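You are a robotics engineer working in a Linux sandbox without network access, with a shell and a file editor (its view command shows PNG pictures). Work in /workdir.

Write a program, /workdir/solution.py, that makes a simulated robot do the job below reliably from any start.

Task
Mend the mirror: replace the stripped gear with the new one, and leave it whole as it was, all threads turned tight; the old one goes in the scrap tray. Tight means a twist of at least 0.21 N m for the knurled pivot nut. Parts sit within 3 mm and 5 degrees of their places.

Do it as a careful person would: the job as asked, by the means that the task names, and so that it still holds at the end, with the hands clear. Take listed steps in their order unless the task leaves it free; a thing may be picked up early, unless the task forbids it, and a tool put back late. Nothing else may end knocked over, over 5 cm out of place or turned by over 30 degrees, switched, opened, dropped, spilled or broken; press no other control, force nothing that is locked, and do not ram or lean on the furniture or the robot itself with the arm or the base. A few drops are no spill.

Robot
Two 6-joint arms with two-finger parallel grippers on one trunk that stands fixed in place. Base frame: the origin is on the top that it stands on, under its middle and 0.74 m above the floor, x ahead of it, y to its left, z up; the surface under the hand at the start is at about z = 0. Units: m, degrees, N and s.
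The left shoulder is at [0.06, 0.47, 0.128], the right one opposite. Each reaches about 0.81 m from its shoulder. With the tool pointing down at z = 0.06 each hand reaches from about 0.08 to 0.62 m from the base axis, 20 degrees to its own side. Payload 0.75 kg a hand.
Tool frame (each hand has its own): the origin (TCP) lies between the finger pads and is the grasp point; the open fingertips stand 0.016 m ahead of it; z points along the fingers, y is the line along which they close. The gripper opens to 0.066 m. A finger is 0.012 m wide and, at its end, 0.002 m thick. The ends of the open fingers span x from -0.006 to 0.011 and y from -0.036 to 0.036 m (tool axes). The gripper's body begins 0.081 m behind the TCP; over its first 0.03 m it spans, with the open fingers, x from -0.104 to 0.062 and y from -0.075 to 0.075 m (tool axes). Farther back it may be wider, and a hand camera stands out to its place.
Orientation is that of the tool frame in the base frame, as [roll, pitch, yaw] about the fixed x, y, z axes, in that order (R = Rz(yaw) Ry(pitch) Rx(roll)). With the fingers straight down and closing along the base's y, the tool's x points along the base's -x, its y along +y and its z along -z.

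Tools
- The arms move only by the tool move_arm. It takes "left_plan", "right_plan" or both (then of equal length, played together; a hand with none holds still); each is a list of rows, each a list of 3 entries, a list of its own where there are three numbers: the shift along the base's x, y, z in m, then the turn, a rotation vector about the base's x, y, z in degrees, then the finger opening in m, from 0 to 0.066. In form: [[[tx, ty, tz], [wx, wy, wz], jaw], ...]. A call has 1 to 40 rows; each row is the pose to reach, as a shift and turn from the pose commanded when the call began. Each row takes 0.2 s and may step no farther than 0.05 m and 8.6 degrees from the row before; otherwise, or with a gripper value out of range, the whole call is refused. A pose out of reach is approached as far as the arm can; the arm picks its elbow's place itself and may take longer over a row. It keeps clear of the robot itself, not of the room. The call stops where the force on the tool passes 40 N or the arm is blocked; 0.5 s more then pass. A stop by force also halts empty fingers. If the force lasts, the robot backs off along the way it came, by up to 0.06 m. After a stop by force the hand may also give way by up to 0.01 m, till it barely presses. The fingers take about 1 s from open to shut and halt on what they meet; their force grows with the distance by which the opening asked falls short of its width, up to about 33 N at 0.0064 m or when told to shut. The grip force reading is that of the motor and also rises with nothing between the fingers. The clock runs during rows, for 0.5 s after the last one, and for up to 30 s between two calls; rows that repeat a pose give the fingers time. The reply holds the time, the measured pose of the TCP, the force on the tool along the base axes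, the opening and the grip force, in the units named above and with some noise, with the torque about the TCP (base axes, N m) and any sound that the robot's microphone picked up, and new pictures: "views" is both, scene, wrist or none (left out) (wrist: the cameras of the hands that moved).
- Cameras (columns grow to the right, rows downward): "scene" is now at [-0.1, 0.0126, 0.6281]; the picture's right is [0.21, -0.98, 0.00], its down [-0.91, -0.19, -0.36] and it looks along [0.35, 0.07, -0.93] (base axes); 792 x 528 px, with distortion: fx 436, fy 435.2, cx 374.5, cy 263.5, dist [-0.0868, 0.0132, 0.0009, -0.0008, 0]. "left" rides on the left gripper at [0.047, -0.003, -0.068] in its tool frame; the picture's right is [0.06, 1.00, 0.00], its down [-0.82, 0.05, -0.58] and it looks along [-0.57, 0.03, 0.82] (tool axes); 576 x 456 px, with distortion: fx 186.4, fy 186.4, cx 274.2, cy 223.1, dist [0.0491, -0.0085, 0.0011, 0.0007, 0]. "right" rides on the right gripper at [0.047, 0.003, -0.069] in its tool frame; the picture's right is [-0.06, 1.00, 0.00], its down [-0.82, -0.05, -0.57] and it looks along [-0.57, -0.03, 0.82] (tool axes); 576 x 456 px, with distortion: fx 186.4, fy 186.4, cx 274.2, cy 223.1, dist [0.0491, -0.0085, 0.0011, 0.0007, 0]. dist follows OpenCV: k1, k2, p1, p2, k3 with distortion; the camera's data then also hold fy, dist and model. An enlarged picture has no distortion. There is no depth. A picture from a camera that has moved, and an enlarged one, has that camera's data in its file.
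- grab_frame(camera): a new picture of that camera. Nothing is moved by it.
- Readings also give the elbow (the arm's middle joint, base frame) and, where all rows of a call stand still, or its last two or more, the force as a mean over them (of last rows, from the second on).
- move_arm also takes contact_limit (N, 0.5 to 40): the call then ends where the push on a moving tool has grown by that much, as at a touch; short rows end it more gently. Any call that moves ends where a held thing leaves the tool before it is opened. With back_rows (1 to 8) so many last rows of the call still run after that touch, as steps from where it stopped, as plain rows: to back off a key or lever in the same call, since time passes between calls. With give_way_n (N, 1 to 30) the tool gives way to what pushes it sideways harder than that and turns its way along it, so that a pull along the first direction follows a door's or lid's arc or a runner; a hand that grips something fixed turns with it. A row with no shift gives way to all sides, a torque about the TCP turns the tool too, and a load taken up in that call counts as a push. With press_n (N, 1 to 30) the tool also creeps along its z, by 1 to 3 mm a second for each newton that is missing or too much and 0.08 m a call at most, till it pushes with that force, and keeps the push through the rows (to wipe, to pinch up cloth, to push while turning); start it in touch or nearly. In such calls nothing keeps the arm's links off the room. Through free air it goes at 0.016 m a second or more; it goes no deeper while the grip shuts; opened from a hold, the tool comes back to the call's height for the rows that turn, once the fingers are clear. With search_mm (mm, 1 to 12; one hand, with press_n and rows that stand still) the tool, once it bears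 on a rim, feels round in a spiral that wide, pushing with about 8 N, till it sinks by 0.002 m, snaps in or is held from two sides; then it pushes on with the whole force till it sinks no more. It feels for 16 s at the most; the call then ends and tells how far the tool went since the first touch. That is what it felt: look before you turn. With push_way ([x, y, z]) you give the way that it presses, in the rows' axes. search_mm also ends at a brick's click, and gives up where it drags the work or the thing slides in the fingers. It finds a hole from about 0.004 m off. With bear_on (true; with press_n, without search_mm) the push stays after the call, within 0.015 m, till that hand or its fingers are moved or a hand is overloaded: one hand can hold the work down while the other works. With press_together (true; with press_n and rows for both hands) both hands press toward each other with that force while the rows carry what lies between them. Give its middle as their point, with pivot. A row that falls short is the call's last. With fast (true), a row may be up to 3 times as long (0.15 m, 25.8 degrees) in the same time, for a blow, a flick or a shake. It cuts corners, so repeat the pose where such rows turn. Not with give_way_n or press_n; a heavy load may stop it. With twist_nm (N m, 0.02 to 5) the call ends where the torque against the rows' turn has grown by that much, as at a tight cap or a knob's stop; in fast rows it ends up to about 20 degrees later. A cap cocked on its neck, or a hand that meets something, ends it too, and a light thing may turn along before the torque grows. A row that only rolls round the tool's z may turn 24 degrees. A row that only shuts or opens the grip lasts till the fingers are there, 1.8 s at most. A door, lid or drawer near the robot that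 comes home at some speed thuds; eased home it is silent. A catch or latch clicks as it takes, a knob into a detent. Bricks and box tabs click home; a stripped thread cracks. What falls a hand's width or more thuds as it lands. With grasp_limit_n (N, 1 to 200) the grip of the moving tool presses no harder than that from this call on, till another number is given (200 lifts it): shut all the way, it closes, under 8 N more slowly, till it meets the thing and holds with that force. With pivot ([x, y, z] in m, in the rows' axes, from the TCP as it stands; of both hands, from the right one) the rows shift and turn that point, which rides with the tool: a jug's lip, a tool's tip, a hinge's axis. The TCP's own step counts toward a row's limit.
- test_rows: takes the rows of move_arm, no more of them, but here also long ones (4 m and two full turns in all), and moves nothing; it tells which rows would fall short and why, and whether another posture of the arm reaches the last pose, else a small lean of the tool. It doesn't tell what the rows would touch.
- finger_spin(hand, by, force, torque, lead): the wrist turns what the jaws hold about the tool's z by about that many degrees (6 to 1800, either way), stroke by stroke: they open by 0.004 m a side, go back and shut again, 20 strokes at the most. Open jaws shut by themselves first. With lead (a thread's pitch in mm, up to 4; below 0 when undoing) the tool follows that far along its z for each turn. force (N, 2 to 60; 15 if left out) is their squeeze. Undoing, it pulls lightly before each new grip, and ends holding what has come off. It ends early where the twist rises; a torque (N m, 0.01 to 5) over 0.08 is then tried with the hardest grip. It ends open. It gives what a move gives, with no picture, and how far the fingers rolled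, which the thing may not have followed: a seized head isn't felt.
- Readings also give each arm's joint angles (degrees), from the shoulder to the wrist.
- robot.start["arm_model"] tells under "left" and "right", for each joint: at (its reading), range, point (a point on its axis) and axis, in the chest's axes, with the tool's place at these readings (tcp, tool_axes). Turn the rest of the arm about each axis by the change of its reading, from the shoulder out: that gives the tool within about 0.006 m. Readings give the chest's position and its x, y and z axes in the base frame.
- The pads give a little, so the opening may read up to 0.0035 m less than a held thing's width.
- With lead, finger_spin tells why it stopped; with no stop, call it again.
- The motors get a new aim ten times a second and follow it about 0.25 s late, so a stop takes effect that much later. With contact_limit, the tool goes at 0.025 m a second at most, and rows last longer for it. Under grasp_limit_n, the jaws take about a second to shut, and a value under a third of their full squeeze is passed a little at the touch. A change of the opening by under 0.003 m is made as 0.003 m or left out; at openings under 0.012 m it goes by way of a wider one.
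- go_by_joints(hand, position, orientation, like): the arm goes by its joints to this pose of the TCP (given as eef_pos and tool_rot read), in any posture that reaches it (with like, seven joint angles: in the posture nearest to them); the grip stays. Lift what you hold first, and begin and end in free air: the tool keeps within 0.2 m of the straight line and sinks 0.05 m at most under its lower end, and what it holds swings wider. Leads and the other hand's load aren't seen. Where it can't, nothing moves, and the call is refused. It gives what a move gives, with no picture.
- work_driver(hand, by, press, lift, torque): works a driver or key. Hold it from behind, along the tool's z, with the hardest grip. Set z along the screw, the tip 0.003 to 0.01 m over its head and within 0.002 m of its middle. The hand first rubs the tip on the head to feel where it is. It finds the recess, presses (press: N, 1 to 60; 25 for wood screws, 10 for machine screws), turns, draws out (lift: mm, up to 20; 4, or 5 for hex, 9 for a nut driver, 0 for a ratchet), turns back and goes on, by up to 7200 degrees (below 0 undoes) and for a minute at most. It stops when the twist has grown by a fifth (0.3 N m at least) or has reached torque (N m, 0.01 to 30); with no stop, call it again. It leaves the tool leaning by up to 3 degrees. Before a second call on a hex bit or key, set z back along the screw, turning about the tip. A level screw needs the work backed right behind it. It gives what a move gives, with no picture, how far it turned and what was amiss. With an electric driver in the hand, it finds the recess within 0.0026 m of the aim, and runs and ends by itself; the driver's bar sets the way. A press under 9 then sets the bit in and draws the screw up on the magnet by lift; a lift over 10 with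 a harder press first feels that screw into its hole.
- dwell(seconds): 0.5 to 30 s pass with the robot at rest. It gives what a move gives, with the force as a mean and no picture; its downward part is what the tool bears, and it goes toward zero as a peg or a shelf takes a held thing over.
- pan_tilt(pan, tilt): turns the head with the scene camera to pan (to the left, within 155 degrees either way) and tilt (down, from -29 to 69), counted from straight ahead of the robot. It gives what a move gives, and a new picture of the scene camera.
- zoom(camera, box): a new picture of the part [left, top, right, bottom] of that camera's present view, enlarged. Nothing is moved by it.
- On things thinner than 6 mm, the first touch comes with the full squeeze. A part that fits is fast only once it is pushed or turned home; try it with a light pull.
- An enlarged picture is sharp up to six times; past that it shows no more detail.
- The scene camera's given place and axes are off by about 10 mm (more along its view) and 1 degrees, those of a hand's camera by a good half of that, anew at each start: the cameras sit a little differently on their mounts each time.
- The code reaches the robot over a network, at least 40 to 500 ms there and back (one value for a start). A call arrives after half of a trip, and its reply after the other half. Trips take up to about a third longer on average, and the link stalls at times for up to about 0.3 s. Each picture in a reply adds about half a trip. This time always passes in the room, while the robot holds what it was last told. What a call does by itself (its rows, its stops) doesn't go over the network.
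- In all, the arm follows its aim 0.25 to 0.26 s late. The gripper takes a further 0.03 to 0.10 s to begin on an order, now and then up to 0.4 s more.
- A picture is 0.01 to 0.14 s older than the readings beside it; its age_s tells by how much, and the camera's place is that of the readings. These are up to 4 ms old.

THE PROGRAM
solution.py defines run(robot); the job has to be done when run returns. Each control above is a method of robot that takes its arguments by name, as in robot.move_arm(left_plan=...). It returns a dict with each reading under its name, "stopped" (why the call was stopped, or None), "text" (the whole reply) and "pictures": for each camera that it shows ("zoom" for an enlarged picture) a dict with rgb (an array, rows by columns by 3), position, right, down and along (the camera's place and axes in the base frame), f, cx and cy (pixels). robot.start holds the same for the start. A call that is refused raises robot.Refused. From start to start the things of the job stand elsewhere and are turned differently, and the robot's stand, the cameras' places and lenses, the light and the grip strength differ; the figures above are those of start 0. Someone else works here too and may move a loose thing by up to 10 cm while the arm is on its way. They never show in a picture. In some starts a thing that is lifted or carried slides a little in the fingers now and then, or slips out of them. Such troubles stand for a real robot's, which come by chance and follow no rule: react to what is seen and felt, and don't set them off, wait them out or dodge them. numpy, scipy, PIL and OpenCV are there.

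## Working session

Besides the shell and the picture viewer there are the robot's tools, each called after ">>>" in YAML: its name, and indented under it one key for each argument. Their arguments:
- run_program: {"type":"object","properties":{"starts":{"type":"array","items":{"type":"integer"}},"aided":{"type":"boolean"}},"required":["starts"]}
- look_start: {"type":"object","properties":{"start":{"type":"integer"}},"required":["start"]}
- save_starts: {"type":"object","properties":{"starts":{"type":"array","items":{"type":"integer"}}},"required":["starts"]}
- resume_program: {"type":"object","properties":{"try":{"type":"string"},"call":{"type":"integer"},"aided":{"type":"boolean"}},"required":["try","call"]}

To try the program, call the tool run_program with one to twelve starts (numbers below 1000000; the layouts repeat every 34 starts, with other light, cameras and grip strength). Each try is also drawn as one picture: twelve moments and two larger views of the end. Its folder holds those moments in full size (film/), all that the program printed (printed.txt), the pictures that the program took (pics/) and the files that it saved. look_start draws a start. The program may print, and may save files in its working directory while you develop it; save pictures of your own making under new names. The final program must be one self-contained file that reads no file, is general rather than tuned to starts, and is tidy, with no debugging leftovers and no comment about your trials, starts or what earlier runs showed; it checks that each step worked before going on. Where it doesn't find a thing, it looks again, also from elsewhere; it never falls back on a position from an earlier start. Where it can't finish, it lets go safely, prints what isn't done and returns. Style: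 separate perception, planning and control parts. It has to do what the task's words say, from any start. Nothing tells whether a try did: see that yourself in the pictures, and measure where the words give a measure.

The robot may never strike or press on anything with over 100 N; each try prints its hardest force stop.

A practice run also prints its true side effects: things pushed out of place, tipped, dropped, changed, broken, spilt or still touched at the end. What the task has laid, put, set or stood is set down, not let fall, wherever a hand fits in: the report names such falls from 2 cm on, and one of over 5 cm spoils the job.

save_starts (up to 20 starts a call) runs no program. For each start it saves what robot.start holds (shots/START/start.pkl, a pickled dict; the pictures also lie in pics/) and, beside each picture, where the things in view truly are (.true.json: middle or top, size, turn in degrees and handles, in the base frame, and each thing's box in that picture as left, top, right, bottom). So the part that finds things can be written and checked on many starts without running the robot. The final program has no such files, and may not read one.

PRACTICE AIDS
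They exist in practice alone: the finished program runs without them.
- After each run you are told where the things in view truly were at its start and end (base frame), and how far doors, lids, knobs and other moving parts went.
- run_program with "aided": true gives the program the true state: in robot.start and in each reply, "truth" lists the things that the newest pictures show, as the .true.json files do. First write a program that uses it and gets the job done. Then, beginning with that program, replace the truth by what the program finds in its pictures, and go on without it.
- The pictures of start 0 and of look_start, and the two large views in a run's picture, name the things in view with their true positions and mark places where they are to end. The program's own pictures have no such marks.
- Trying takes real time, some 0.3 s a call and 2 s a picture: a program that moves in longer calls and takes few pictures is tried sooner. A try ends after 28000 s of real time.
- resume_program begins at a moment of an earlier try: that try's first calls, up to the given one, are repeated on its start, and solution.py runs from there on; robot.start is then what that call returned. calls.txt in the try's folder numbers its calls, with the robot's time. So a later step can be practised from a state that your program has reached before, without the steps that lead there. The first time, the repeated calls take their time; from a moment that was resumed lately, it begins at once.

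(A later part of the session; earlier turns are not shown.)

>>> run_program:
  starts: [0,4]
  aided: true

```text
start 0: the program ran to its end; ended at 125 s after 92 calls; force stops 0; side effects: none; picture: runs/012_start0/film.png
truly, at the start (base frame, m): new gear middle [0.078, 0.246, 0.008], turned -74.0 degrees; drive cover middle [0.135, 0.085, 0.101], turned -90.0 degrees; scrap top [0.227, -0.158, 0.004], turned -59.0 degrees; paint tin middle [0.645, 0.62, 0.03], turned -84.0 degrees; parts box middle [0.635, -0.43, 0.035], turned -85.0 degrees
truly, at the end (base frame, m): new gear middle [0.078, 0.246, 0.008], turned -74.0 degrees; drive cover middle [0.135, 0.085, 0.101], turned -90.0 degrees; scrap top [0.227, -0.158, 0.004], turned -59.0 degrees; scrap tray middle [0.227, -0.158, 0.014], turned -59.0 degrees; leaflet middle [0.467, -0.024, 0.133], turned -82.0 degrees
 0.4 | [-0.2 -1.1 -0. ] 0.3 | [-0.9  0.1  0.2] 0.4 e+ [ 0.26  0.56  0.05 -0.45 -0.07  0.43] e- [ 0.26 -0.39 -0.57 -0.95 -0.73 -0.17]
right 2 [1.3 0.3 0.9] 1.0 | [ 0.8 -1.7  0.6] 0.5 | [ 0.6 -0.8  0.2] 0.3 | [-0.6  0.3 -0.6] 0.3 e+ [ 0.18  0.86  0.08 -0.08 -0.31  0.97] e- [ 0.55 -0.39 -0.61 -0.68 -0.54  1.17]
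right 3 [ 0.5 -1.7 -1.7] 0.7 | [ 0.5 -0.4  1.3] 0.2 | [-1.9  0.8 -0.1] 0.5 | [-0.4  0.1 -0.1] 0.4 e+ [ 0.73  0.92  0.04 -0.39 -0.22  1.08] e- [ 0.41 -0.39 -0.79 -0.68 -0.65  0.62]
right 4 [-0.3  1.  -0.4] 0.4 | [-0.1  1.2  0.8] 0.4 | [ 0.1 -1.9 -1. ] 0.3 | [ 0.4 -0.5  0. ] 0.2 e+ [ 0.6   0.82 -0.2  -0.15 -0.07  1.04] e- [ 0.62 -0.24 -0.78 -0.71 -0.48  0.58]
right 5 [-0.3  1.5  0.8] 0.6 | [0.  0.5 0.2] 0.5 | [ 0.8 -0.4  0.1] 0.5 | [ 0.1  0.  -0.1] 0.4 e+ [ 0.76  0.71 -0.05 -0.18 -0.17  1.04] e- [ 0.49 -0.22 -0.66 -0.78 -0.37  0.66]
right 6 [-0.1 -0.  -0.3] 0.3 | [-0.2 -0.1 -0. ] 0.1 | [-0.1 -0.   0.1] 0.1 | [-0.1  0.1  0.2] 0.2 e+ [ 0.68  0.74 -0.05 -0.18  0.    1.17] e- [ 0.18 -0.22 -0.82 -0.7  -0.37  0.66]
right 7 [-2.2  0.5 -0.1] 0.3 | [ 0.8 -0.  -0.7] 0.5 | [0.1 0.3 0. ] 0.2 | [0.1 0.4 0.4] 0.2 e+ [ 0.56  0.52  0.19 -0.53  0.    1.17] e- [ 0.15 -0.52 -0.63 -0.69 -0.72  0.6 ]
 t 112.0 p [ 0.2493 -0.3579  0.3022] err mm [-0.7  2.1  2.2] rot [0.4 0.5 0.1] F [-4.0, -2.8, -5.8] T [0.2, -0.16, -0.03] gap 0.0659 0.1 q [30.1, -24.3, 0.0, 99.7, 0.6, 104.9, -59.9] None
 t 114.4 p [ 0.2483 -0.3585  0.0812] err mm [-1.7  1.5  1.2] rot [0.5 0.1 0. ] F [0.1, -0.1, 5.1] T [-0.15, 0.2, 0.0] gap 0.0659 0.1 q [30.1, -19.0, 0.0, 139.1, 0.6, 59.8, -60.2] None
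 t 116.0 p [ 0.2482 -0.3586  0.0809] err mm [-1.8  1.4  0.9] rot [0.5 0.1 0. ] F [0.0, 0.6, 3.8] T [-0.09, 0.19, 0.02] gap 0.0659 0.0 q [30.1, -19.0, 0.0, 139.1, 0.6, 59.8, -60.2] None
 t 118.1 p [ 0.2479 -0.3587  0.0796] err mm [-2.1  1.3 -0.4] rot [0.4 0.4 0. ] F [-1.6, -0.9, 1.9] T [-0.01, 0.03, 0.03] gap 0.045 0.1 q [30.2, -18.7, 0.0, 139.1, 0.5, 59.8, -60.2] None
 t 120.0 p [ 0.2475 -0.3584  0.0794] err mm [-2.5  1.6 -0.6] rot [0.3 0.4 0.1] F [0.9, 0.8, 1.0] T [0.06, 0.03, -0.06] gap 0.0301 0.0 q [30.4, -18.7, 0.0, 139.2, 0.5, 59.8, -60.0] None
 t 122.0 p [ 0.2478 -0.359   0.0793] err mm [-2.2  1.  -0.7] rot [0.4 0.5 0.1] F [1.7, 0.6, 1.7] T [-0.11, 0.07, 0.04] gap 0.012 0.0 q [30.0, -18.7, 0.0, 139.2, 0.7, 59.8, -60.5] None
 t 124.5 p [ 0.2482 -0.3583  0.3004] err mm [-1.8  1.7  0.4] rot [0.5 0.4 0.3] F [-4.7, -2.6, -6.1] T [0.2, -0.21, 0.0] gap 0.0659 0.0 q [30.1, -24.7, 0.0, 100.3, 0.6, 104.5, -60.0] None

start 4: the program ran to its end; ended at 136 s after 92 calls; force stops 0; side effects: none; picture: runs/012_start4/film.png
truly, at the start (base frame, m): new gear middle [0.036, 0.257, 0.008], turned -169.0 degrees; drive cover middle [0.135, 0.085, 0.101], turned -90.0 degrees; scrap top [0.042, -0.235, 0.004], turned -127.0 degrees; paint tin middle [0.645, 0.62, 0.03], turned -84.0 degrees; parts box middle [0.635, -0.43, 0.035], turned -85.0 degrees
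truly, at the end (base frame, m): new gear middle [0.036, 0.257, 0.008], turned -169.0 degrees; drive cover middle [0.135, 0.085, 0.101], turned -90.0 degrees; scrap top [0.042, -0.235, 0.004], turned -127.0 degrees; scrap tray middle [0.042, -0.235, 0.014], turned -127.0 degrees
  0.4] 0.1 | [-0.7  0.4 -0.4] 0.2 e+ [ 0.44  0.58  0.08 -0.37  0.12  1.26] e- [ 0.42 -0.02 -0.82 -0.93 -0.71  0.57]
right 2 [-0.6  0.3  0.8] 0.4 | [ 0.4 -0.9 -0.1] 0.5 | [ 0.6 -0.1  0.4] 0.1 | [ 0.4 -0.1  0.4] 0.2 e+ [ 0.43  0.76  0.01 -0.45 -0.29  1.26] e- [ 0.45  0.01 -0.61 -0.76 -0.55  0.66]
right 3 [ 0.2 -0.7 -0.6] 0.5 | [0.  0.1 0.3] 0.2 | [-0.2 -0.2 -0.2] 0.3 | [-0.1  0.1 -0.1] 0.4 e+ [ 0.48  0.91 -0.23 -0.45 -0.08  0.84] e- [ 0.29  0.21 -0.77 -0.7  -0.24  0.64]
right 4 [-0.7 -1.5 -1. ] 0.5 | [-0.7  1.7  0.4] 0.4 | [ 1.3 -0.1  0.3] 0.4 | [ 0.5 -1.3 -0.6] 0.4 e+ [ 0.34  0.89 -0.14 -0.14 -0.08  0.64] e- [ 0.19  0.06 -0.78 -0.37 -0.25  0.49]
right 5 [-0.7  1.   0.2] 0.5 | [-0.6 -0.4  0.1] 0.3 | [ 0.5 -0.9 -0.8] 0.2 | [ 0.5 -0.1  0.7] 0.3 e+ [ 0.72  0.71  0.05 -0.52 -0.08  1.1 ] e- [ 0.16  0.1  -0.81 -0.75 -0.69  0.55]
right 6 [-0.1 -0.2 -0. ] 0.2 | [ 1.1 -0.2 -0. ] 0.1 | [ 0.1 -0.  -0.1] 0.1 | [-0.3  0.2 -0. ] 0.1 e+ [ 0.68  0.69  0.05 -0.61 -0.17  0.86] e- [ 0.45  0.07 -0.8  -0.59 -0.7   0.85]
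right 7 [-0.5  0.8  0.6] 0.4 | [ 0.  -0.1 -0.2] 0.2 | [ 0.1 -0.  -0.3] 0.3 | [-0.3 -1.2 -0.2] 0.4 e+ [ 0.68  0.86  0.05 -0.51 -0.41  0.51] e- [ 0.36  0.07 -0.83 -0.57 -0.66  0.71]
 t 121.8 p [ 0.2473 -0.36    0.2983] err mm [-2.7  0.  -1.7] rot [ 0.4  0.4 -0.1] F [-4.3, -1.7, -6.6] T [0.12, -0.21, -0.02] gap 0.066 0.0 q [29.9, -25.1, 0.0, 101.0, 0.5, 104.3, -59.9] None
 t 124.3 p [ 0.2482 -0.3606  0.0836] err mm [-1.8 -0.6  3.6] rot [0.6 0.  0. ] F [-0.2, 0.5, 4.8] T [-0.16, 0.21, -0.01] gap 0.066 0.1 q [29.7, -19.6, 0.0, 139.1, 0.5, 60.3, -60.5] None
 t 126.0 p [ 0.248  -0.3607  0.0833] err mm [-2.  -0.7  3.3] rot [0.5 0.  0. ] F [0.2, 0.4, 3.5] T [-0.1, 0.18, 0.02] gap 0.066 0.0 q [29.7, -19.6, 0.0, 139.1, 0.5, 60.3, -60.5] None
 t 128.2 p [ 0.2476 -0.3611  0.082 ] err mm [-2.4 -1.1  2. ] rot [0.4 0.3 0. ] F [0.2, -1.2, 3.4] T [0.02, 0.1, 0.03] gap 0.0451 0.0 q [29.7, -19.3, 0.0, 139.2, 0.5, 60.3, -60.5] None
 t 130.4 p [ 0.2473 -0.361   0.0813] err mm [-2.7 -1.   1.3] rot [0.5 0.2 0.1] F [3.0, 2.3, 2.1] T [-0.22, 0.21, 0.03] gap 0.0299 0.1 q [29.7, -19.3, 0.0, 139.3, 0.6, 60.0, -60.7] None
 t 132.7 p [ 0.2468 -0.3613  0.0803] err mm [-3.2 -1.3  0.3] rot [0.3 0.6 0.2] F [1.0, 1.6, -0.6] T [-0.09, -0.09, 0.06] gap 0.0121 0.1 q [29.7, -19.1, 0.0, 139.3, 0.6, 60.2, -60.9] None
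 t 135.5 p [ 0.2494 -0.36    0.2997] err mm [-0.6  0.  -0.3] rot [0.3 0.7 0.2] F [-3.5, -2.3, -6.3] T [0.09, -0.27, -0.02] gap 0.0658 0.1 q [29.6, -24.5, 0.0, 100.3, 0.6, 104.7, -60.5] None
```

```bash
cd /workdir; grep -hE "^(left|right)" runs/01[23]_start*/printed.txt | sed -e 's/  */ /g'| cut -c1-200
```

```text
left 0 [-0.8 -1.4 -1.3] 0.4 | [ 0.7 1. -1.5] 0.6 | [ 0.1 0.3 -1.3] 0.5 | [-0.1 -0.9 -1. ] 0.4 e+ [0.15 0.16 0.08 0.37 0.15 0.15] e- [-0.1 -1.05 -0.8 -0.3 -0.26 -0.15]
left 1 [-0.2 -1.1 2.2] 1.0 | [ 0.3 1.8 -0.7] 0.3 | [ 0.4 1.4 -0.6] 0.3 | [-0.2 -1.5 0.2] 0.2 e+ [-0.11 0.23 -0.28 0.63 0.42 0.15] e- [-0.33 -0.82 -0.59 0.37 -0.23 -0.64]
left 2 [ 0.5 0.8 -0.2] 0.5 | [-0.3 -0.9 0.7] 0.5 | [-0.4 -0.6 0.7] 0.5 | [-0.2 -0.3 0.2] 0.1 e+ [-0.01 0.27 -0.18 0.63 0.39 0.18] e- [-0.2 -0.75 -0.55 0.32 -0.01 -0.13]
left 3 [ 1.7 -0.1 1.2] 0.2 | [-0.4 0.7 0.3] 0.3 | [0.4 1. 0.2] 0.4 | [ 0.1 -0.1 -1.4] 0.2 e+ [-0.05 0.27 -0.05 0.58 0.39 0.18] e- [-0.41 -0.75 -0.55 0.43 -0.07 -0.5 ]
left 4 [-0.2 0.5 -0.5] 0.4 | [ 0.5 -0.2 1.6] 0.4 | [ 0.3 -0.6 1.6] 0.3 | [ 0.1 -0.5 0.4] 0.2 e+ [-0.14 0.3 0.34 0.65 0.38 0.15] e- [-0.46 -0.75 -0.36 0.46 -0.11 -0.5 ]
left 5 [-0.8 0.5 -2.1] 0.2 | [ 0.3 0.4 -0.9] 0.5 | [0.3 0.1 0.1] 0.4 | [0.3 0.2 0.3] 0.4 e+ [-0.19 0.01 0.37 0.65 -0.04 0.15] e- [-0.29 -1.04 -0.16 0.33 -0.54 -0.48]
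left 6 [ 0.4 0. -1.1] 0.3 | [-0.1 -0.2 -0.8] 0.2 | [-0.4 0.5 0.7] 0.2 | [ 0.2 -1.1 -1.4] 0.4 e+ [-0.12 0.11 0.06 0.47 0.27 0.03] e- [-0.29 -1.03 -0.57 0.28 0.04 -0.24]
left 7 [-1.7 2. 0.8] 0.3 | [ 0.7 0.1 -0.9] 0.2 | [-0.4 -0.2 1.5] 0.4 | [-0.4 -0.4 -0.2] 0.2 e+ [-0.11 0.24 -0.21 0.47 0.2 0.08] e- [-0.22 -0.83 -0.62 0.38 -0.16 0.02]
right 0 [0.3 0.2 1.2] 0.5 | [-0.5 -0.1 -0.2] 0.2 | [-1. 0.7 -0. ] 0.5 | [-0.2 -0.2 -0.2] 0.2 e+ [ 0.32 0.4 -0.08 -0.13 0.12 0.75] e- [-0.15 -0.39 -0.53 -0.87 -0.17 -0.15]
right 1 [-0.8 -1. 0.7] 0.5 | [ 1.3 -0.3 0.1] 0.4 | [-0.2 -1.1 -0. ] 0.3 | [-0.9 0.1 0.2] 0.4 e+ [ 0.26 0.56 0.05 -0.45 -0.07 0.43] e- [ 0.26 -0.39 -0.57 -0.95 -0.73 -0.17]
right 2 [1.3 0.3 0.9] 1.0 | [ 0.8 -1.7 0.6] 0.5 | [ 0.6 -0.8 0.2] 0.3 | [-0.6 0.3 -0.6] 0.3 e+ [ 0.18 0.86 0.08 -0.08 -0.31 0.97] e- [ 0.55 -0.39 -0.61 -0.68 -0.54 1.17]
right 3 [ 0.5 -1.7 -1.7] 0.7 | [ 0.5 -0.4 1.3] 0.2 | [-1.9 0.8 -0.1] 0.5 | [-0.4 0.1 -0.1] 0.4 e+ [ 0.73 0.92 0.04 -0.39 -0.22 1.08] e- [ 0.41 -0.39 -0.79 -0.68 -0.65 0.62]
right 4 [-0.3 1. -0.4] 0.4 | [-0.1 1.2 0.8] 0.4 | [ 0.1 -1.9 -1. ] 0.3 | [ 0.4 -0.5 0. ] 0.2 e+ [ 0.6 0.82 -0.2 -0.15 -0.07 1.04] e- [ 0.62 -0.24 -0.78 -0.71 -0.48 0.58]
right 5 [-0.3 1.5 0.8] 0.6 | [0. 0.5 0.2] 0.5 | [ 0.8 -0.4 0.1] 0.5 | [ 0.1 0. -0.1] 0.4 e+ [ 0.76 0.71 -0.05 -0.18 -0.17 1.04] e- [ 0.49 -0.22 -0.66 -0.78 -0.37 0.66]
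right 6 [-0.1 -0. -0.3] 0.3 | [-0.2 -0.1 -0. ] 0.1 | [-0.1 -0. 0.1] 0.1 | [-0.1 0.1 0.2] 0.2 e+ [ 0.68 0.74 -0.05 -0.18 0. 1.17] e- [ 0.18 -0.22 -0.82 -0.7 -0.37 0.66]
right 7 [-2.2 0.5 -0.1] 0.3 | [ 0.8 -0. -0.7] 0.5 | [0.1 0.3 0. ] 0.2 | [0.1 0.4 0.4] 0.2 e+ [ 0.56 0.52 0.19 -0.53 0. 1.17] e- [ 0.15 -0.52 -0.63 -0.69 -0.72 0.6 ]
left 0 [ 0.8 -1.1 0.5] 0.2 | [ 0.7 -0.9 -2.5] 0.2 | [-1.3 0. -0.9] 0.4 | [-0. 0.4 -0.6] 0.4 e+ [0.09 0.14 0.24 0.51 0.24 0.15] e- [-0.21 -0.98 -0.77 -0.3 -0.33 -0.34]
left 1 [-0.9 -0.6 -0.8] 0.5 | [ 0.2 -0.5 1. ] 0.4 | [ 0.3 -0.4 0.9] 0.4 | [ 0.2 -0.1 0.2] 0.2 e+ [ 0.06 0.39 0.27 0.61 0.55 -0.08] e- [-0.2 -1.01 -0.77 0.05 -0.13 -0.3 ]
left 2 [ 0.7 0.4 -0.8] 0.4 | [ 0.8 -0.6 -0.4] 0.1 | [-0.8 1. 0.3] 0.2 | [-0.2 0.5 0. ] 0.1 e+ [-0.05 0.29 0.24 0.61 0.13 0.08] e- [-0.25 -1.05 -0.75 0.05 -0.13 -0.3 ]
left 3 [ 0.9 0.4 -0.3] 0.2 | [-0.8 0.4 0.5] 0.3 | [-0.5 0.4 0.7] 0.3 | [ 0.7 -1.4 0.3] 0.1 e+ [ 0.02 0.19 -0. 0.64 0.1 0.08] e- [-0.32 -0.82 -0.42 0.05 0.04 -0.26]
left 4 [-0.9 -0.2 -0.2] 0.1 | [ 0.1 -0. 0.4] 0.1 | [-0.4 -0.2 0.6] 0.1 | [-0.3 -0.2 0.6] 0.2 e+ [0.09 0.19 0.32 0.64 0.09 0.27] e- [-0.28 -0.9 -0.3 0.1 -0.21 -0.26]
left 5 [-0.2 -0.3 -0.9] 0.4 | [-0.5 1.5 -0.8] 0.2 | [ 0.5 0.5 -0.6] 0.2 | [0.2 0.3 1. ] 0.1 e+ [ 0.08 0.32 -0.07 0.64 0.09 0.27] e- [-0.17 -0.76 -0.51 0.1 0.29 -0.36]
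left 6 [ 1.4 -0.2 0.2] 0.4 | [-0.2 0. 0.2] 0.2 | [ 0.2 0.4 -0.2] 0.2 | [-0.8 -0.4 -0.1] 0.1 e+ [ 0.08 0.36 -0.07 0.32 0.42 0.27] e- [-0.19 -0.72 -0.53 0.27 0.24 -0.32]
left 7 [0.3 1.2 1.6] 0.3 | [0.4 0.5 1.2] 0.1 | [-0.6 -1.5 -1.4] 0.3 | [ 0. 1. -0.7] 0.3 e+ [-0.05 0.35 0.27 0.32 0.25 0.27] e- [-0.1 -0.72 -0.65 0.17 -0.09 -0.32]
right 0 [-0. -1.5 1.2] 0.6 | [-0.9 -0.7 0.9] 0.2 | [ 1.5 -0.5 0.4] 0.5 | [ 0.1 0.1 -0.1] 0.7 e+ [ 0.54 0.67 -0.06 0.3 0.12 1.12] e- [ 0.31 -0.09 -0.82 -0.62 -0.51 -0.15]
right 1 [-2. 2.3 0.3] 0.8 | [0.3 0.1 0.4] 0.5 | [ 0.4 -1. 0.4] 0.1 | [-0.7 0.4 -0.4] 0.2 e+ [ 0.44 0.58 0.08 -0.37 0.12 1.26] e- [ 0.42 -0.02 -0.82 -0.93 -0.71 0.57]
right 2 [-0.6 0.3 0.8] 0.4 | [ 0.4 -0.9 -0.1] 0.5 | [ 0.6 -0.1 0.4] 0.1 | [ 0.4 -0.1 0.4] 0.2 e+ [ 0.43 0.76 0.01 -0.45 -0.29 1.26] e- [ 0.45 0.01 -0.61 -0.76 -0.55 0.66]
right 3 [ 0.2 -0.7 -0.6] 0.5 | [0. 0.1 0.3] 0.2 | [-0.2 -0.2 -0.2] 0.3 | [-0.1 0.1 -0.1] 0.4 e+ [ 0.48 0.91 -0.23 -0.45 -0.08 0.84] e- [ 0.29 0.21 -0.77 -0.7 -0.24 0.64]
right 4 [-0.7 -1.5 -1. ] 0.5 | [-0.7 1.7 0.4] 0.4 | [ 1.3 -0.1 0.3] 0.4 | [ 0.5 -1.3 -0.6] 0.4 e+ [ 0.34 0.89 -0.14 -0.14 -0.08 0.64] e- [ 0.19 0.06 -0.78 -0.37 -0.25 0.49]
right 5 [-0.7 1. 0.2] 0.5 | [-0.6 -0.4 0.1] 0.3 | [ 0.5 -0.9 -0.8] 0.2 | [ 0.5 -0.1 0.7] 0.3 e+ [ 0.72 0.71 0.05 -0.52 -0.08 1.1 ] e- [ 0.16 0.1 -0.81 -0.75 -0.69 0.55]
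right 6 [-0.1 -0.2 -0. ] 0.2 | [ 1.1 -0.2 -0. ] 0.1 | [ 0.1 -0. -0.1] 0.1 | [-0.3 0.2 -0. ] 0.1 e+ [ 0.68 0.69 0.05 -0.61 -0.17 0.86] e- [ 0.45 0.07 -0.8 -0.59 -0.7 0.85]
right 7 [-0.5 0.8 0.6] 0.4 | [ 0. -0.1 -0.2] 0.2 | [ 0.1 -0. -0.3] 0.3 | [-0.3 -1.2 -0.2] 0.4 e+ [ 0.68 0.86 0.05 -0.51 -0.41 0.51] e- [ 0.36 0.07 -0.83 -0.57 -0.66 0.71]
```

```bash
cd /workdir && ls -la . dev runs
```

```text
.:
total 40
drwxr-xr-x  7 agent agent 4096 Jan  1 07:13 .
drwxr-xr-x 22 root  root  4096 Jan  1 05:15 ..
drwxr-xr-x  2 agent agent 4096 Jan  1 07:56 dev
drwxr-xr-x  2 agent agent 4096 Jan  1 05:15 pics
drwxr-xr-x 14 agent agent 4096 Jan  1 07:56 runs
drwxr-xr-x 22 agent agent 4096 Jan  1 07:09 shots
-rw-r--r--  1 agent agent 5132 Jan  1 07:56 solution.py
drwxr-xr-x  3 agent agent 4096 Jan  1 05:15 start0

dev:
total 76
drwxr-xr-x 2 agent agent 4096 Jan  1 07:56 .
drwxr-xr-x 7 agent agent 4096 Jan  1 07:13 ..
-rw-r--r-- 1 agent agent 2362 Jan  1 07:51 ba0.py
-rw-r--r-- 1 agent agent 4409 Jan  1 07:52 ba1.py
-rw-r--r-- 1 agent agent 2707 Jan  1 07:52 ba2.py
-rw-r--r-- 1 agent agent 3441 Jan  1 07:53 ba3.py
-rw-r--r-- 1 agent agent  603 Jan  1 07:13 e1.py
-rw-r--r-- 1 agent agent 1032 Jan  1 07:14 e2.py
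-rw-r--r-- 1 agent agent  859 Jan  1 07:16 e3.py
-rw-r--r-- 1 agent agent  372 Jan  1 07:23 e4.py
-rw-r--r-- 1 agent agent 1281 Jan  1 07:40 e5.py
-rw-r--r-- 1 agent agent  446 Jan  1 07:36 e6.py
-rw-r--r-- 1 agent agent 1337 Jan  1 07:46 e7.py
-rw-r--r-- 1 agent agent 2009 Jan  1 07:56 e8.py
-rw-r--r-- 1 agent agent  646 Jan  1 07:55 kin0.py
-rw-r--r-- 1 agent agent 2477 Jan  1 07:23 lib0.py
-rw-r--r-- 1 agent agent  560 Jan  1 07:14 mont.py
-rw-r--r-- 1 agent agent 3190 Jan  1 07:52 vis0.py

runs:
total 56
drwxr-xr-x 14 agent agent 4096 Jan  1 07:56 .
drwxr-xr-x  7 agent agent 4096 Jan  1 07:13 ..
drwxr-xr-x  4 agent agent 4096 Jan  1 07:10 002_start0
drwxr-xr-x  4 agent agent 4096 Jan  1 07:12 003_start0
drwxr-xr-x  4 agent agent 4096 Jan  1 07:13 004_start0
drwxr-xr-x  4 agent agent 4096 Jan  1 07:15 005_start0
drwxr-xr-x  4 agent agent 4096 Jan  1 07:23 006_start0
drwxr-xr-x  4 agent agent 4096 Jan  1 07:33 007_start0
drwxr-xr-x  4 agent agent 4096 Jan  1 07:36 008_start0
drwxr-xr-x  4 agent agent 4096 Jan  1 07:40 009_start0
drwxr-xr-x  4 agent agent 4096 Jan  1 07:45 010_start0
drwxr-xr-x  4 agent agent 4096 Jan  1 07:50 011_start0
drwxr-xr-x  4 agent agent 4096 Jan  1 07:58 012_start0
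drwxr-xr-x  4 agent agent 4096 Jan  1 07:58 012_start4
```

```bash
cd /workdir && cat dev/lib0.py dev/kin0.py dev/e8.py dev/vis0.py dev/mont.py
```

```text
import numpy as np, pickle
from scipy.spatial.transform import Rotation as Rot
np.set_printoptions(precision=4, suppress=True, linewidth=200)
LOG=[]
def rpy(v): return Rot.from_euler('xyz',v,degrees=True).as_matrix()
def down(az):
    "tool down, tool x pointing to azimuth az"
    a=np.radians(az); x=np.array([np.cos(a),np.sin(a),0]); z=np.array([0,0,-1.]); return np.c_[x,np.cross(z,x),z]
def rv(R): return Rot.from_matrix(R).as_rotvec(degrees=True)
class Bot:
    def __init__(s,robot):
        s.robot=robot; s.last=robot.start; s.jaw={'left':.066,'right':.066}
        s.cmd={h:s.pose(h) for h in ('left','right')}
    def pose(s,h): return np.array(s.last[h+'_eef_pos']),rpy(s.last[h+'_tool_rot'])
    def call(s,name,**k):
        r=getattr(s.robot,name)(**k)
        LOG.append((name,k,{a:b for a,b in r.items() if a!='pictures'}))
        if 'left_eef_pos' in r: s.last=r
        return r
    def show(s,h,tag=''):
        r=s.last; p,R=s.pose(h); c,C=s.cmd[h]
        print(tag,'t',r['clock'],'p',p,'err mm',np.round((p-c)*1e3,1),'rot',np.round(rv(R@C.T),1),'F',r[h+'_contact_force'],'T',r[h+'_ft_torque'],'gap',r[h+'_finger_gap'],r[h+'_gripper_force'],'q',r[h+'_joint angles'],r['stopped'])
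    def go(s,h,p=None,R=None,jaw=None,step=.03,astep=7,hold=1,tag='',**k):
        c,C=s.cmd[h]
        p=c if p is None else np.array(p,float); R=C if R is None else R
        if jaw is not None: s.jaw[h]=jaw
        d=p-c; w=rv(R@C.T)
        n=int(max(1,np.ceil(np.linalg.norm(d)/step),np.ceil(np.linalg.norm(w)/astep)))
        n=min(n,40-hold)
        rows=[[list(d*min(1,(i+1)/n)),list(w*min(1,(i+1)/n)),s.jaw[h]] for i in range(n+hold)]
        r=s.call('move_arm',**{h+'_plan':rows},**k)
        s.cmd[h]=(p,R); s.show(h,tag)
        return r
    def settle(s,h,p,R,n=3,tag='settle'):
        for i in range(n):
            m,M=s.pose(h); c,C=s.cmd[h]
            s.go(h,c+(np.array(p)-m),R@M.T@C,tag=tag)
    def truth(s):
        for t in s.last.get('truth',[]):
            if t['name'] not in('paint tin','parts box','leaflet'): print('   ',t)
def save(): pickle.dump(LOG,open('log.pkl','wb'))
def T(b,*names):
    for t in b.last.get('truth',[]):
        if any(n in t['name'] for n in names): print('    ',t['name'],t.get('centre'),t['size'],'yaw',t['yaw'],'tilt',t.get('tilt'),t.get('foot_top_z'))
def sync(b,h): b.cmd[h]=b.pose(h)
def extra(r): return {a:b for a,b in r.items() if not a.startswith(('left','right','truth','text','chest','pictures','head'))}
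import numpy as np
from scipy.spatial.transform import Rotation as Rot
def Rz(a): c,s=np.cos(a),np.sin(a); return np.array([[c,-s,0],[s,c,0],[0,0,1]])
def Ry(a): c,s=np.cos(a),np.sin(a); return np.array([[c,0,s],[0,1,0],[-s,0,c]])
L1,L2,L3,OFF=.3059,.300,.1997,np.radians(11.25)
def ik(side,p,R):
    w=p-L3*R[:,2]-[.06,.47*side,.128]; az=np.arctan2(w[1],w[0]); r=np.hypot(*w[:2]); D=np.linalg.norm(w)
    g=np.arccos((D*D-L1*L1-L2*L2)/(2*L1*L2)); a=np.arctan2(r,w[2])-np.arctan2(L2*np.sin(g),L1+L2*np.cos(g))
    W=(Rz(az)@Ry(a+g)).T@R
    return np.array([az,a-OFF,g+OFF,np.arctan2(W[1,2],W[0,2]),np.arccos(W[2,2]),np.arctan2(W[2,1],-W[2,0])])
def fk(side,q):
    A=Rz(q[0]); F=A@Ry(q[1]+q[2]); R=F@Rz(q[3])@Ry(q[4])@Rz(q[5])
    return np.array([.06,.47*side,.128])+L1*(A@Ry(q[1]+OFF))[:,2]+L2*F[:,2]+L3*R[:,2],R
class J:
    def __init__(s,b,h):
        s.b,s.h=b,h; s.side=1 if h=='left' else -1
        d=np.radians([.15,.4,.4,.3,.35,.15]); g=np.radians([0,0,-.4,0,.15,0]); s.e={1:g+d,-1:g-d}
    def q(s): return ik(s.side,*s.b.pose(s.h))
    def send(s,qs):
        c,C=s.b.cmd[s.h]; rows=[]
        for q in qs:
            p,R=fk(s.side,q); rows.append([list(p-c),list(rv(R@C.T)),s.b.jaw[s.h]])
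        s.b.call('move_arm',**{s.h+'_plan':rows}); s.b.cmd[s.h]=(p,R)
    def step(s,p,R,n=2,hold=1):
        qt=ik(s.side,p,R); q=s.q(); err=qt-q; tol=np.radians([.03,.04,.04,.1,.08,.2])
        dr=np.where(abs(err)>tol,np.sign(err),0)
        ff=np.where(dr>0,s.e[1],np.where(dr<0,s.e[-1],(s.e[1]+s.e[-1])/2))
        s.send([q+err*min(1,(i+1)/n)+ff for i in range(n+hold)])
        lag=qt+ff-s.q()
        for k in(1,-1): s.e[k]=np.where(dr==k,lag,s.e[k])
        m,M=s.b.pose(s.h); return (m-p)*1e3,rv(M@R.T)
def run(robot):
    b=Bot(robot); rng=np.random.default_rng(0)
    for h,X,az in(('left',np.array([.2,.12,.26]),90),('right',np.array([.22,-.3,.06]),-90)):
        b.go(h,[X[0],X[1]+(.1 if h=='left' else 0),.3],down(az*1.5)); b.go(h,[X[0],X[1],.3],down(az));b.go(h,X,down(az)); j=J(b,h)
        for k in range(8):
            p=X+rng.uniform(-1,1,3)*(.003 if k%2 else .015); R=Rot.from_rotvec(rng.normal(size=3)*.01).as_matrix()@down(az)
            out=[j.step(p,R,n=4 if i==0 else 2) for i in range(4)]
            print(h,k,' | '.join('%s %.1f'%(np.round(a,1),np.linalg.norm(c)) for a,c in out),'e+',np.degrees(j.e[1]).round(2),'e-',np.degrees(j.e[-1]).round(2))
        b.go(h,[.25,.36*j.side,.3],down(az));b.go(h,[.25,.36*j.side,.08],down(az))
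        for g in(.066,.045,.03,.012):
            b.go(h,jaw=g,hold=4,views='wrist'); b.call('zoom',camera=h,box=[130,130,420,360])
        b.go(h,[.25,.36*j.side,.3],jaw=.066)
    save()
"""dev toolkit: views, parametric sketch, edge BA"""
import numpy as np, json, cv2
from scipy.spatial.transform import Rotation as Rot
np.set_printoptions(precision=4,suppress=True,linewidth=180)
def rot(w): return cv2.Rodrigues(np.asarray(w,float))[0]
class View:
    def __init__(s,path,post=(.135,.1),sgn=-1):
        j=json.load(open(path+'.json')); s.j=j; s.name=path
        s.rgb=cv2.imread(path+'.png')[:,:,::-1].copy()
        Rf=np.array([[0,-sgn,0],[sgn,0,0],[0,0,1.]]); tf=np.array([*post,0])
        U,_,Vt=np.linalg.svd(np.c_[j['right'],j['down'],j['along']])
        s.R0=Rf.T@U@Vt; s.t0=Rf.T@(np.array(j['position'])-tf); s.R,s.t=s.R0.copy(),s.t0.copy()
        s.f=np.array([j['f'],j.get('fy',j['f'])]); s.c=np.array([j['cx'],j['cy']]); s.k=np.array(j.get('dist',[0]*5),float)
        s.img=cv2.GaussianBlur(np.sqrt(s.rgb.astype(np.float32)/255+.01),(0,0),.7)
    def proj(s,P,R=None,t=None):
        R=s.R if R is None else R; t=s.t if t is None else t
        c=(np.atleast_2d(P)-t)@R; z=np.maximum(c[:,2],1e-4); x,y=c[:,0]/z,c[:,1]/z; r=np.minimum(x*x+y*y,5); k=s.k
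        g=1+k[0]*r+k[1]*r*r
        return np.c_[x*g+2*k[2]*x*y+k[3]*(r+2*x*x),y*g+k[2]*(r+2*y*y)+2*k[3]*x*y]*s.f+s.c
    def ray(s,px):
        K=np.array([[s.f[0],0,s.c[0]],[0,s.f[1],s.c[1]],[0,0,1]])
        n=cv2.undistortPoints(np.array(px,float).reshape(-1,1,2),K,s.k).reshape(-1,2)
        return np.c_[n,np.ones(len(n))]@s.R.T
    def onz(s,px,z):
        d=s.ray(px); return s.t+d*((z-s.t[2])/d[:,2])[:,None]
def line(a,b,n):
    a,b=np.array(a,float),np.array(b,float); w=(np.arange(n)+.5)/n
    return a+w[:,None]*(b-a),np.tile((b-a)/np.linalg.norm(b-a),(n,1))
def circ(c,r,n):
    a=np.arange(n)*2*np.pi/n; return np.array(c)+r*np.c_[np.cos(a),np.sin(a),0*a],np.c_[-np.sin(a),np.cos(a),0*a]
def hidden(eye,P,boxes,cyls,eps=.0012):
    d=P-eye; L=np.linalg.norm(d,axis=1); end=1-eps/L; out=np.zeros(len(P),bool); d=np.where(abs(d)<1e-9,1e-9,d)
    for lo,hi in boxes:
        a,b=(np.array(lo)-eye)/d,(np.array(hi)-eye)/d
        t0,t1=np.minimum(a,b).max(1),np.maximum(a,b).min(1); out|=(t0<np.minimum(t1,end))&(t1>0)
    for (x,y),r,z0,z1 in cyls:
        o=eye[:2]-[x,y]; A=(d[:,:2]**2).sum(1); B=d[:,:2]@o; D=B*B-A*(o@o-r*r); q=np.sqrt(np.maximum(D,0))
        a,b=(z0-eye[2])/d[:,2],(z1-eye[2])/d[:,2]
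        t0=np.maximum((-B-q)/A,np.minimum(a,b)); t1=np.minimum((-B+q)/A,np.maximum(a,b)); out|=(D>0)&(t0<np.minimum(t1,end))&(t1>0)
    return out
def profiles(v,px,tan,reach):
    n=np.c_[-tan[:,1],tan[:,0]]; s=np.arange(-reach-1,reach+1.01,.5)
    acc=0
    for o in(-1.5,0,1.5):
        g=(px+o*tan)[:,None]+s[None,:,None]*n[:,None]
        acc=acc+cv2.remap(v.img,g[...,0].astype(np.float32),g[...,1].astype(np.float32),cv2.INTER_LINEAR,borderMode=cv2.BORDER_REPLICATE)
    d=(acc[:,2:]-acc[:,:-2])/3
    return n,s[1:-1],d
def draw(v,P,path=None,scale=2,col=(0,255,0),im=None):
    if im is None: im=cv2.resize(v.rgb,None,fx=scale,fy=scale,interpolation=cv2.INTER_CUBIC)
    for p in v.proj(P):
        if abs(p).max()<5000: cv2.circle(im,tuple(np.round(((p+.5)*scale-.5)*16).astype(int).tolist()),16,col,-1,cv2.LINE_AA,4)
    if path: cv2.imwrite(path,im[:,:,::-1])
    return im
import sys
from PIL import Image, ImageDraw
# usage: mont.py out cols width files...
out,cols,w=sys.argv[1],int(sys.argv[2]),int(sys.argv[3]); fs=sys.argv[4:]
ims=[Image.open(f).convert('RGB') for f in fs]
ims=[im.resize((w,int(im.height*w/im.width)),Image.LANCZOS) for im in ims]
h=max(im.height for im in ims); rows=(len(ims)+cols-1)//cols
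W=Image.new('RGB',(w*cols,h*rows))
for i,im in enumerate(ims):
    ImageDraw.Draw(im).text((3,3),'/'.join(fs[i].split('/')[-3:]).replace('/pics',''),fill=(0,255,0))
    W.paste(im,((i%cols)*w,(i//cols)*h))
W.save(out)
```

```bash
cd /workdir && ls runs/012_start0/pics runs/012_start4/pics runs/011_start0/pics runs/010_start0/pics | head -150; cat shots/0/pics/*scene*.true.json 2>/dev/null | head -c 3000; ls shots/0 shots/0/pics
```

```text
runs/010_start0/pics:
063_left.json
063_left.png
064_left.json
064_left.png
065_zoom.json
065_zoom.png
067_left.json
067_left.png
069_left.json
069_left.png
073_left.json
073_left.png
074_zoom.json
074_zoom.png
075_left.json
075_left.png
075_scene.json
075_scene.png
076_left.json
076_left.png
077_left.json
077_left.png
078_zoom.json
078_zoom.png
080_left.json
080_left.png
082_left.json
082_left.png
085_left.json
085_left.png
086_zoom.json
086_zoom.png
087_left.json
087_left.png
087_scene.json
087_scene.png
088_left.json
088_left.png
089_left.json
089_left.png
090_zoom.json
090_zoom.png
092_left.json
092_left.png
094_left.json
094_left.png
097_left.json
097_left.png
098_zoom.json
098_zoom.png
099_left.json
099_left.png
099_scene.json
099_scene.png
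100_left.json
100_left.png
101_left.json
101_left.png

runs/011_start0/pics:
100_left.json
100_left.png
102_left.json
102_left.png
103_zoom.json
103_zoom.png
105_left.json
105_left.png
106_zoom.json
106_zoom.png
108_left.json
108_left.png
109_zoom.json
109_zoom.png
111_left.json
111_left.png
112_zoom.json
112_zoom.png
114_left.json
114_left.png
115_zoom.json
115_zoom.png
118_left.json
118_left.png
119_zoom.json
119_zoom.png
121_left.json
121_left.png
122_zoom.json
122_zoom.png
124_left.json
124_left.png
125_zoom.json
125_zoom.png
127_left.json
127_left.png
128_zoom.json
128_zoom.png
130_left.json
130_left.png
131_zoom.json
131_zoom.png
133_left.json
133_left.png
134_zoom.json
134_zoom.png
136_left.json
136_left.png
137_zoom.json
137_zoom.png
139_left.json
139_left.png
140_zoom.json
140_zoom.png
142_left.json
142_left.png
143_zoom.json
143_zoom.png
145_left.json
145_left.png
146_zoom.json
146_zoom.png
205_scene.json
205_scene.png
206_zoom.json
206_zoom.png
207_zoom.json
207_zoom.png

runs/012_start0/pics:
000_left.json
000_left.png
000_right.json
000_right.png
000_scene.json
000_scene.png
047_left.json
047_left.png
049_zoom.json
049_zoom.png
050_left.json
050_left.png
051_zoom.json
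051_zoom.png
052_left.json
052_left.png
053_zoom.json
053_zoom.png
054_left.json
{"time_s": 0.0, "things": [{"name": "new gear", "centre": [0.078, 0.246, 0.008], "size": [0.04, 0.04, 0.015], "yaw": -74.0, "tilt": 0, "foot_top_z": [0.0, 0.015], "box": [228, 257, 257, 286]}, {"name": "drive cover", "centre": [0.135, 0.085, 0.101], "size": [0.086, 0.056, 0.077], "yaw": -90.0, "tilt": 0, "foot_top_z": [0.062, 0.14], "box": [313, 193, 391, 265]}, {"name": "scrap", "top": [0.227, -0.158, 0.004], "size": [0.124, 0.094], "yaw": -59.0}, {"name": "paint tin", "centre": [0.645, 0.62, 0.03], "size": [0.08, 0.08, 0.06], "yaw": -84.0, "tilt": 0, "foot_top_z": [0.0, 0.06], "box": [130, -31, 183, 6]}, {"name": "parts box", "centre": [0.635, -0.43, 0.035], "size": [0.16, 0.11, 0.07], "yaw": -85.0, "tilt": 0, "foot_top_z": [0.0, 0.07], "box": [630, 19, 746, 103]}]}shots/0:
pics
start.pkl

shots/0/pics:
000_left.json
000_left.png
000_left.true.json
000_right.json
000_right.png
000_right.true.json
000_scene.json
000_scene.png
000_scene.true.json
```

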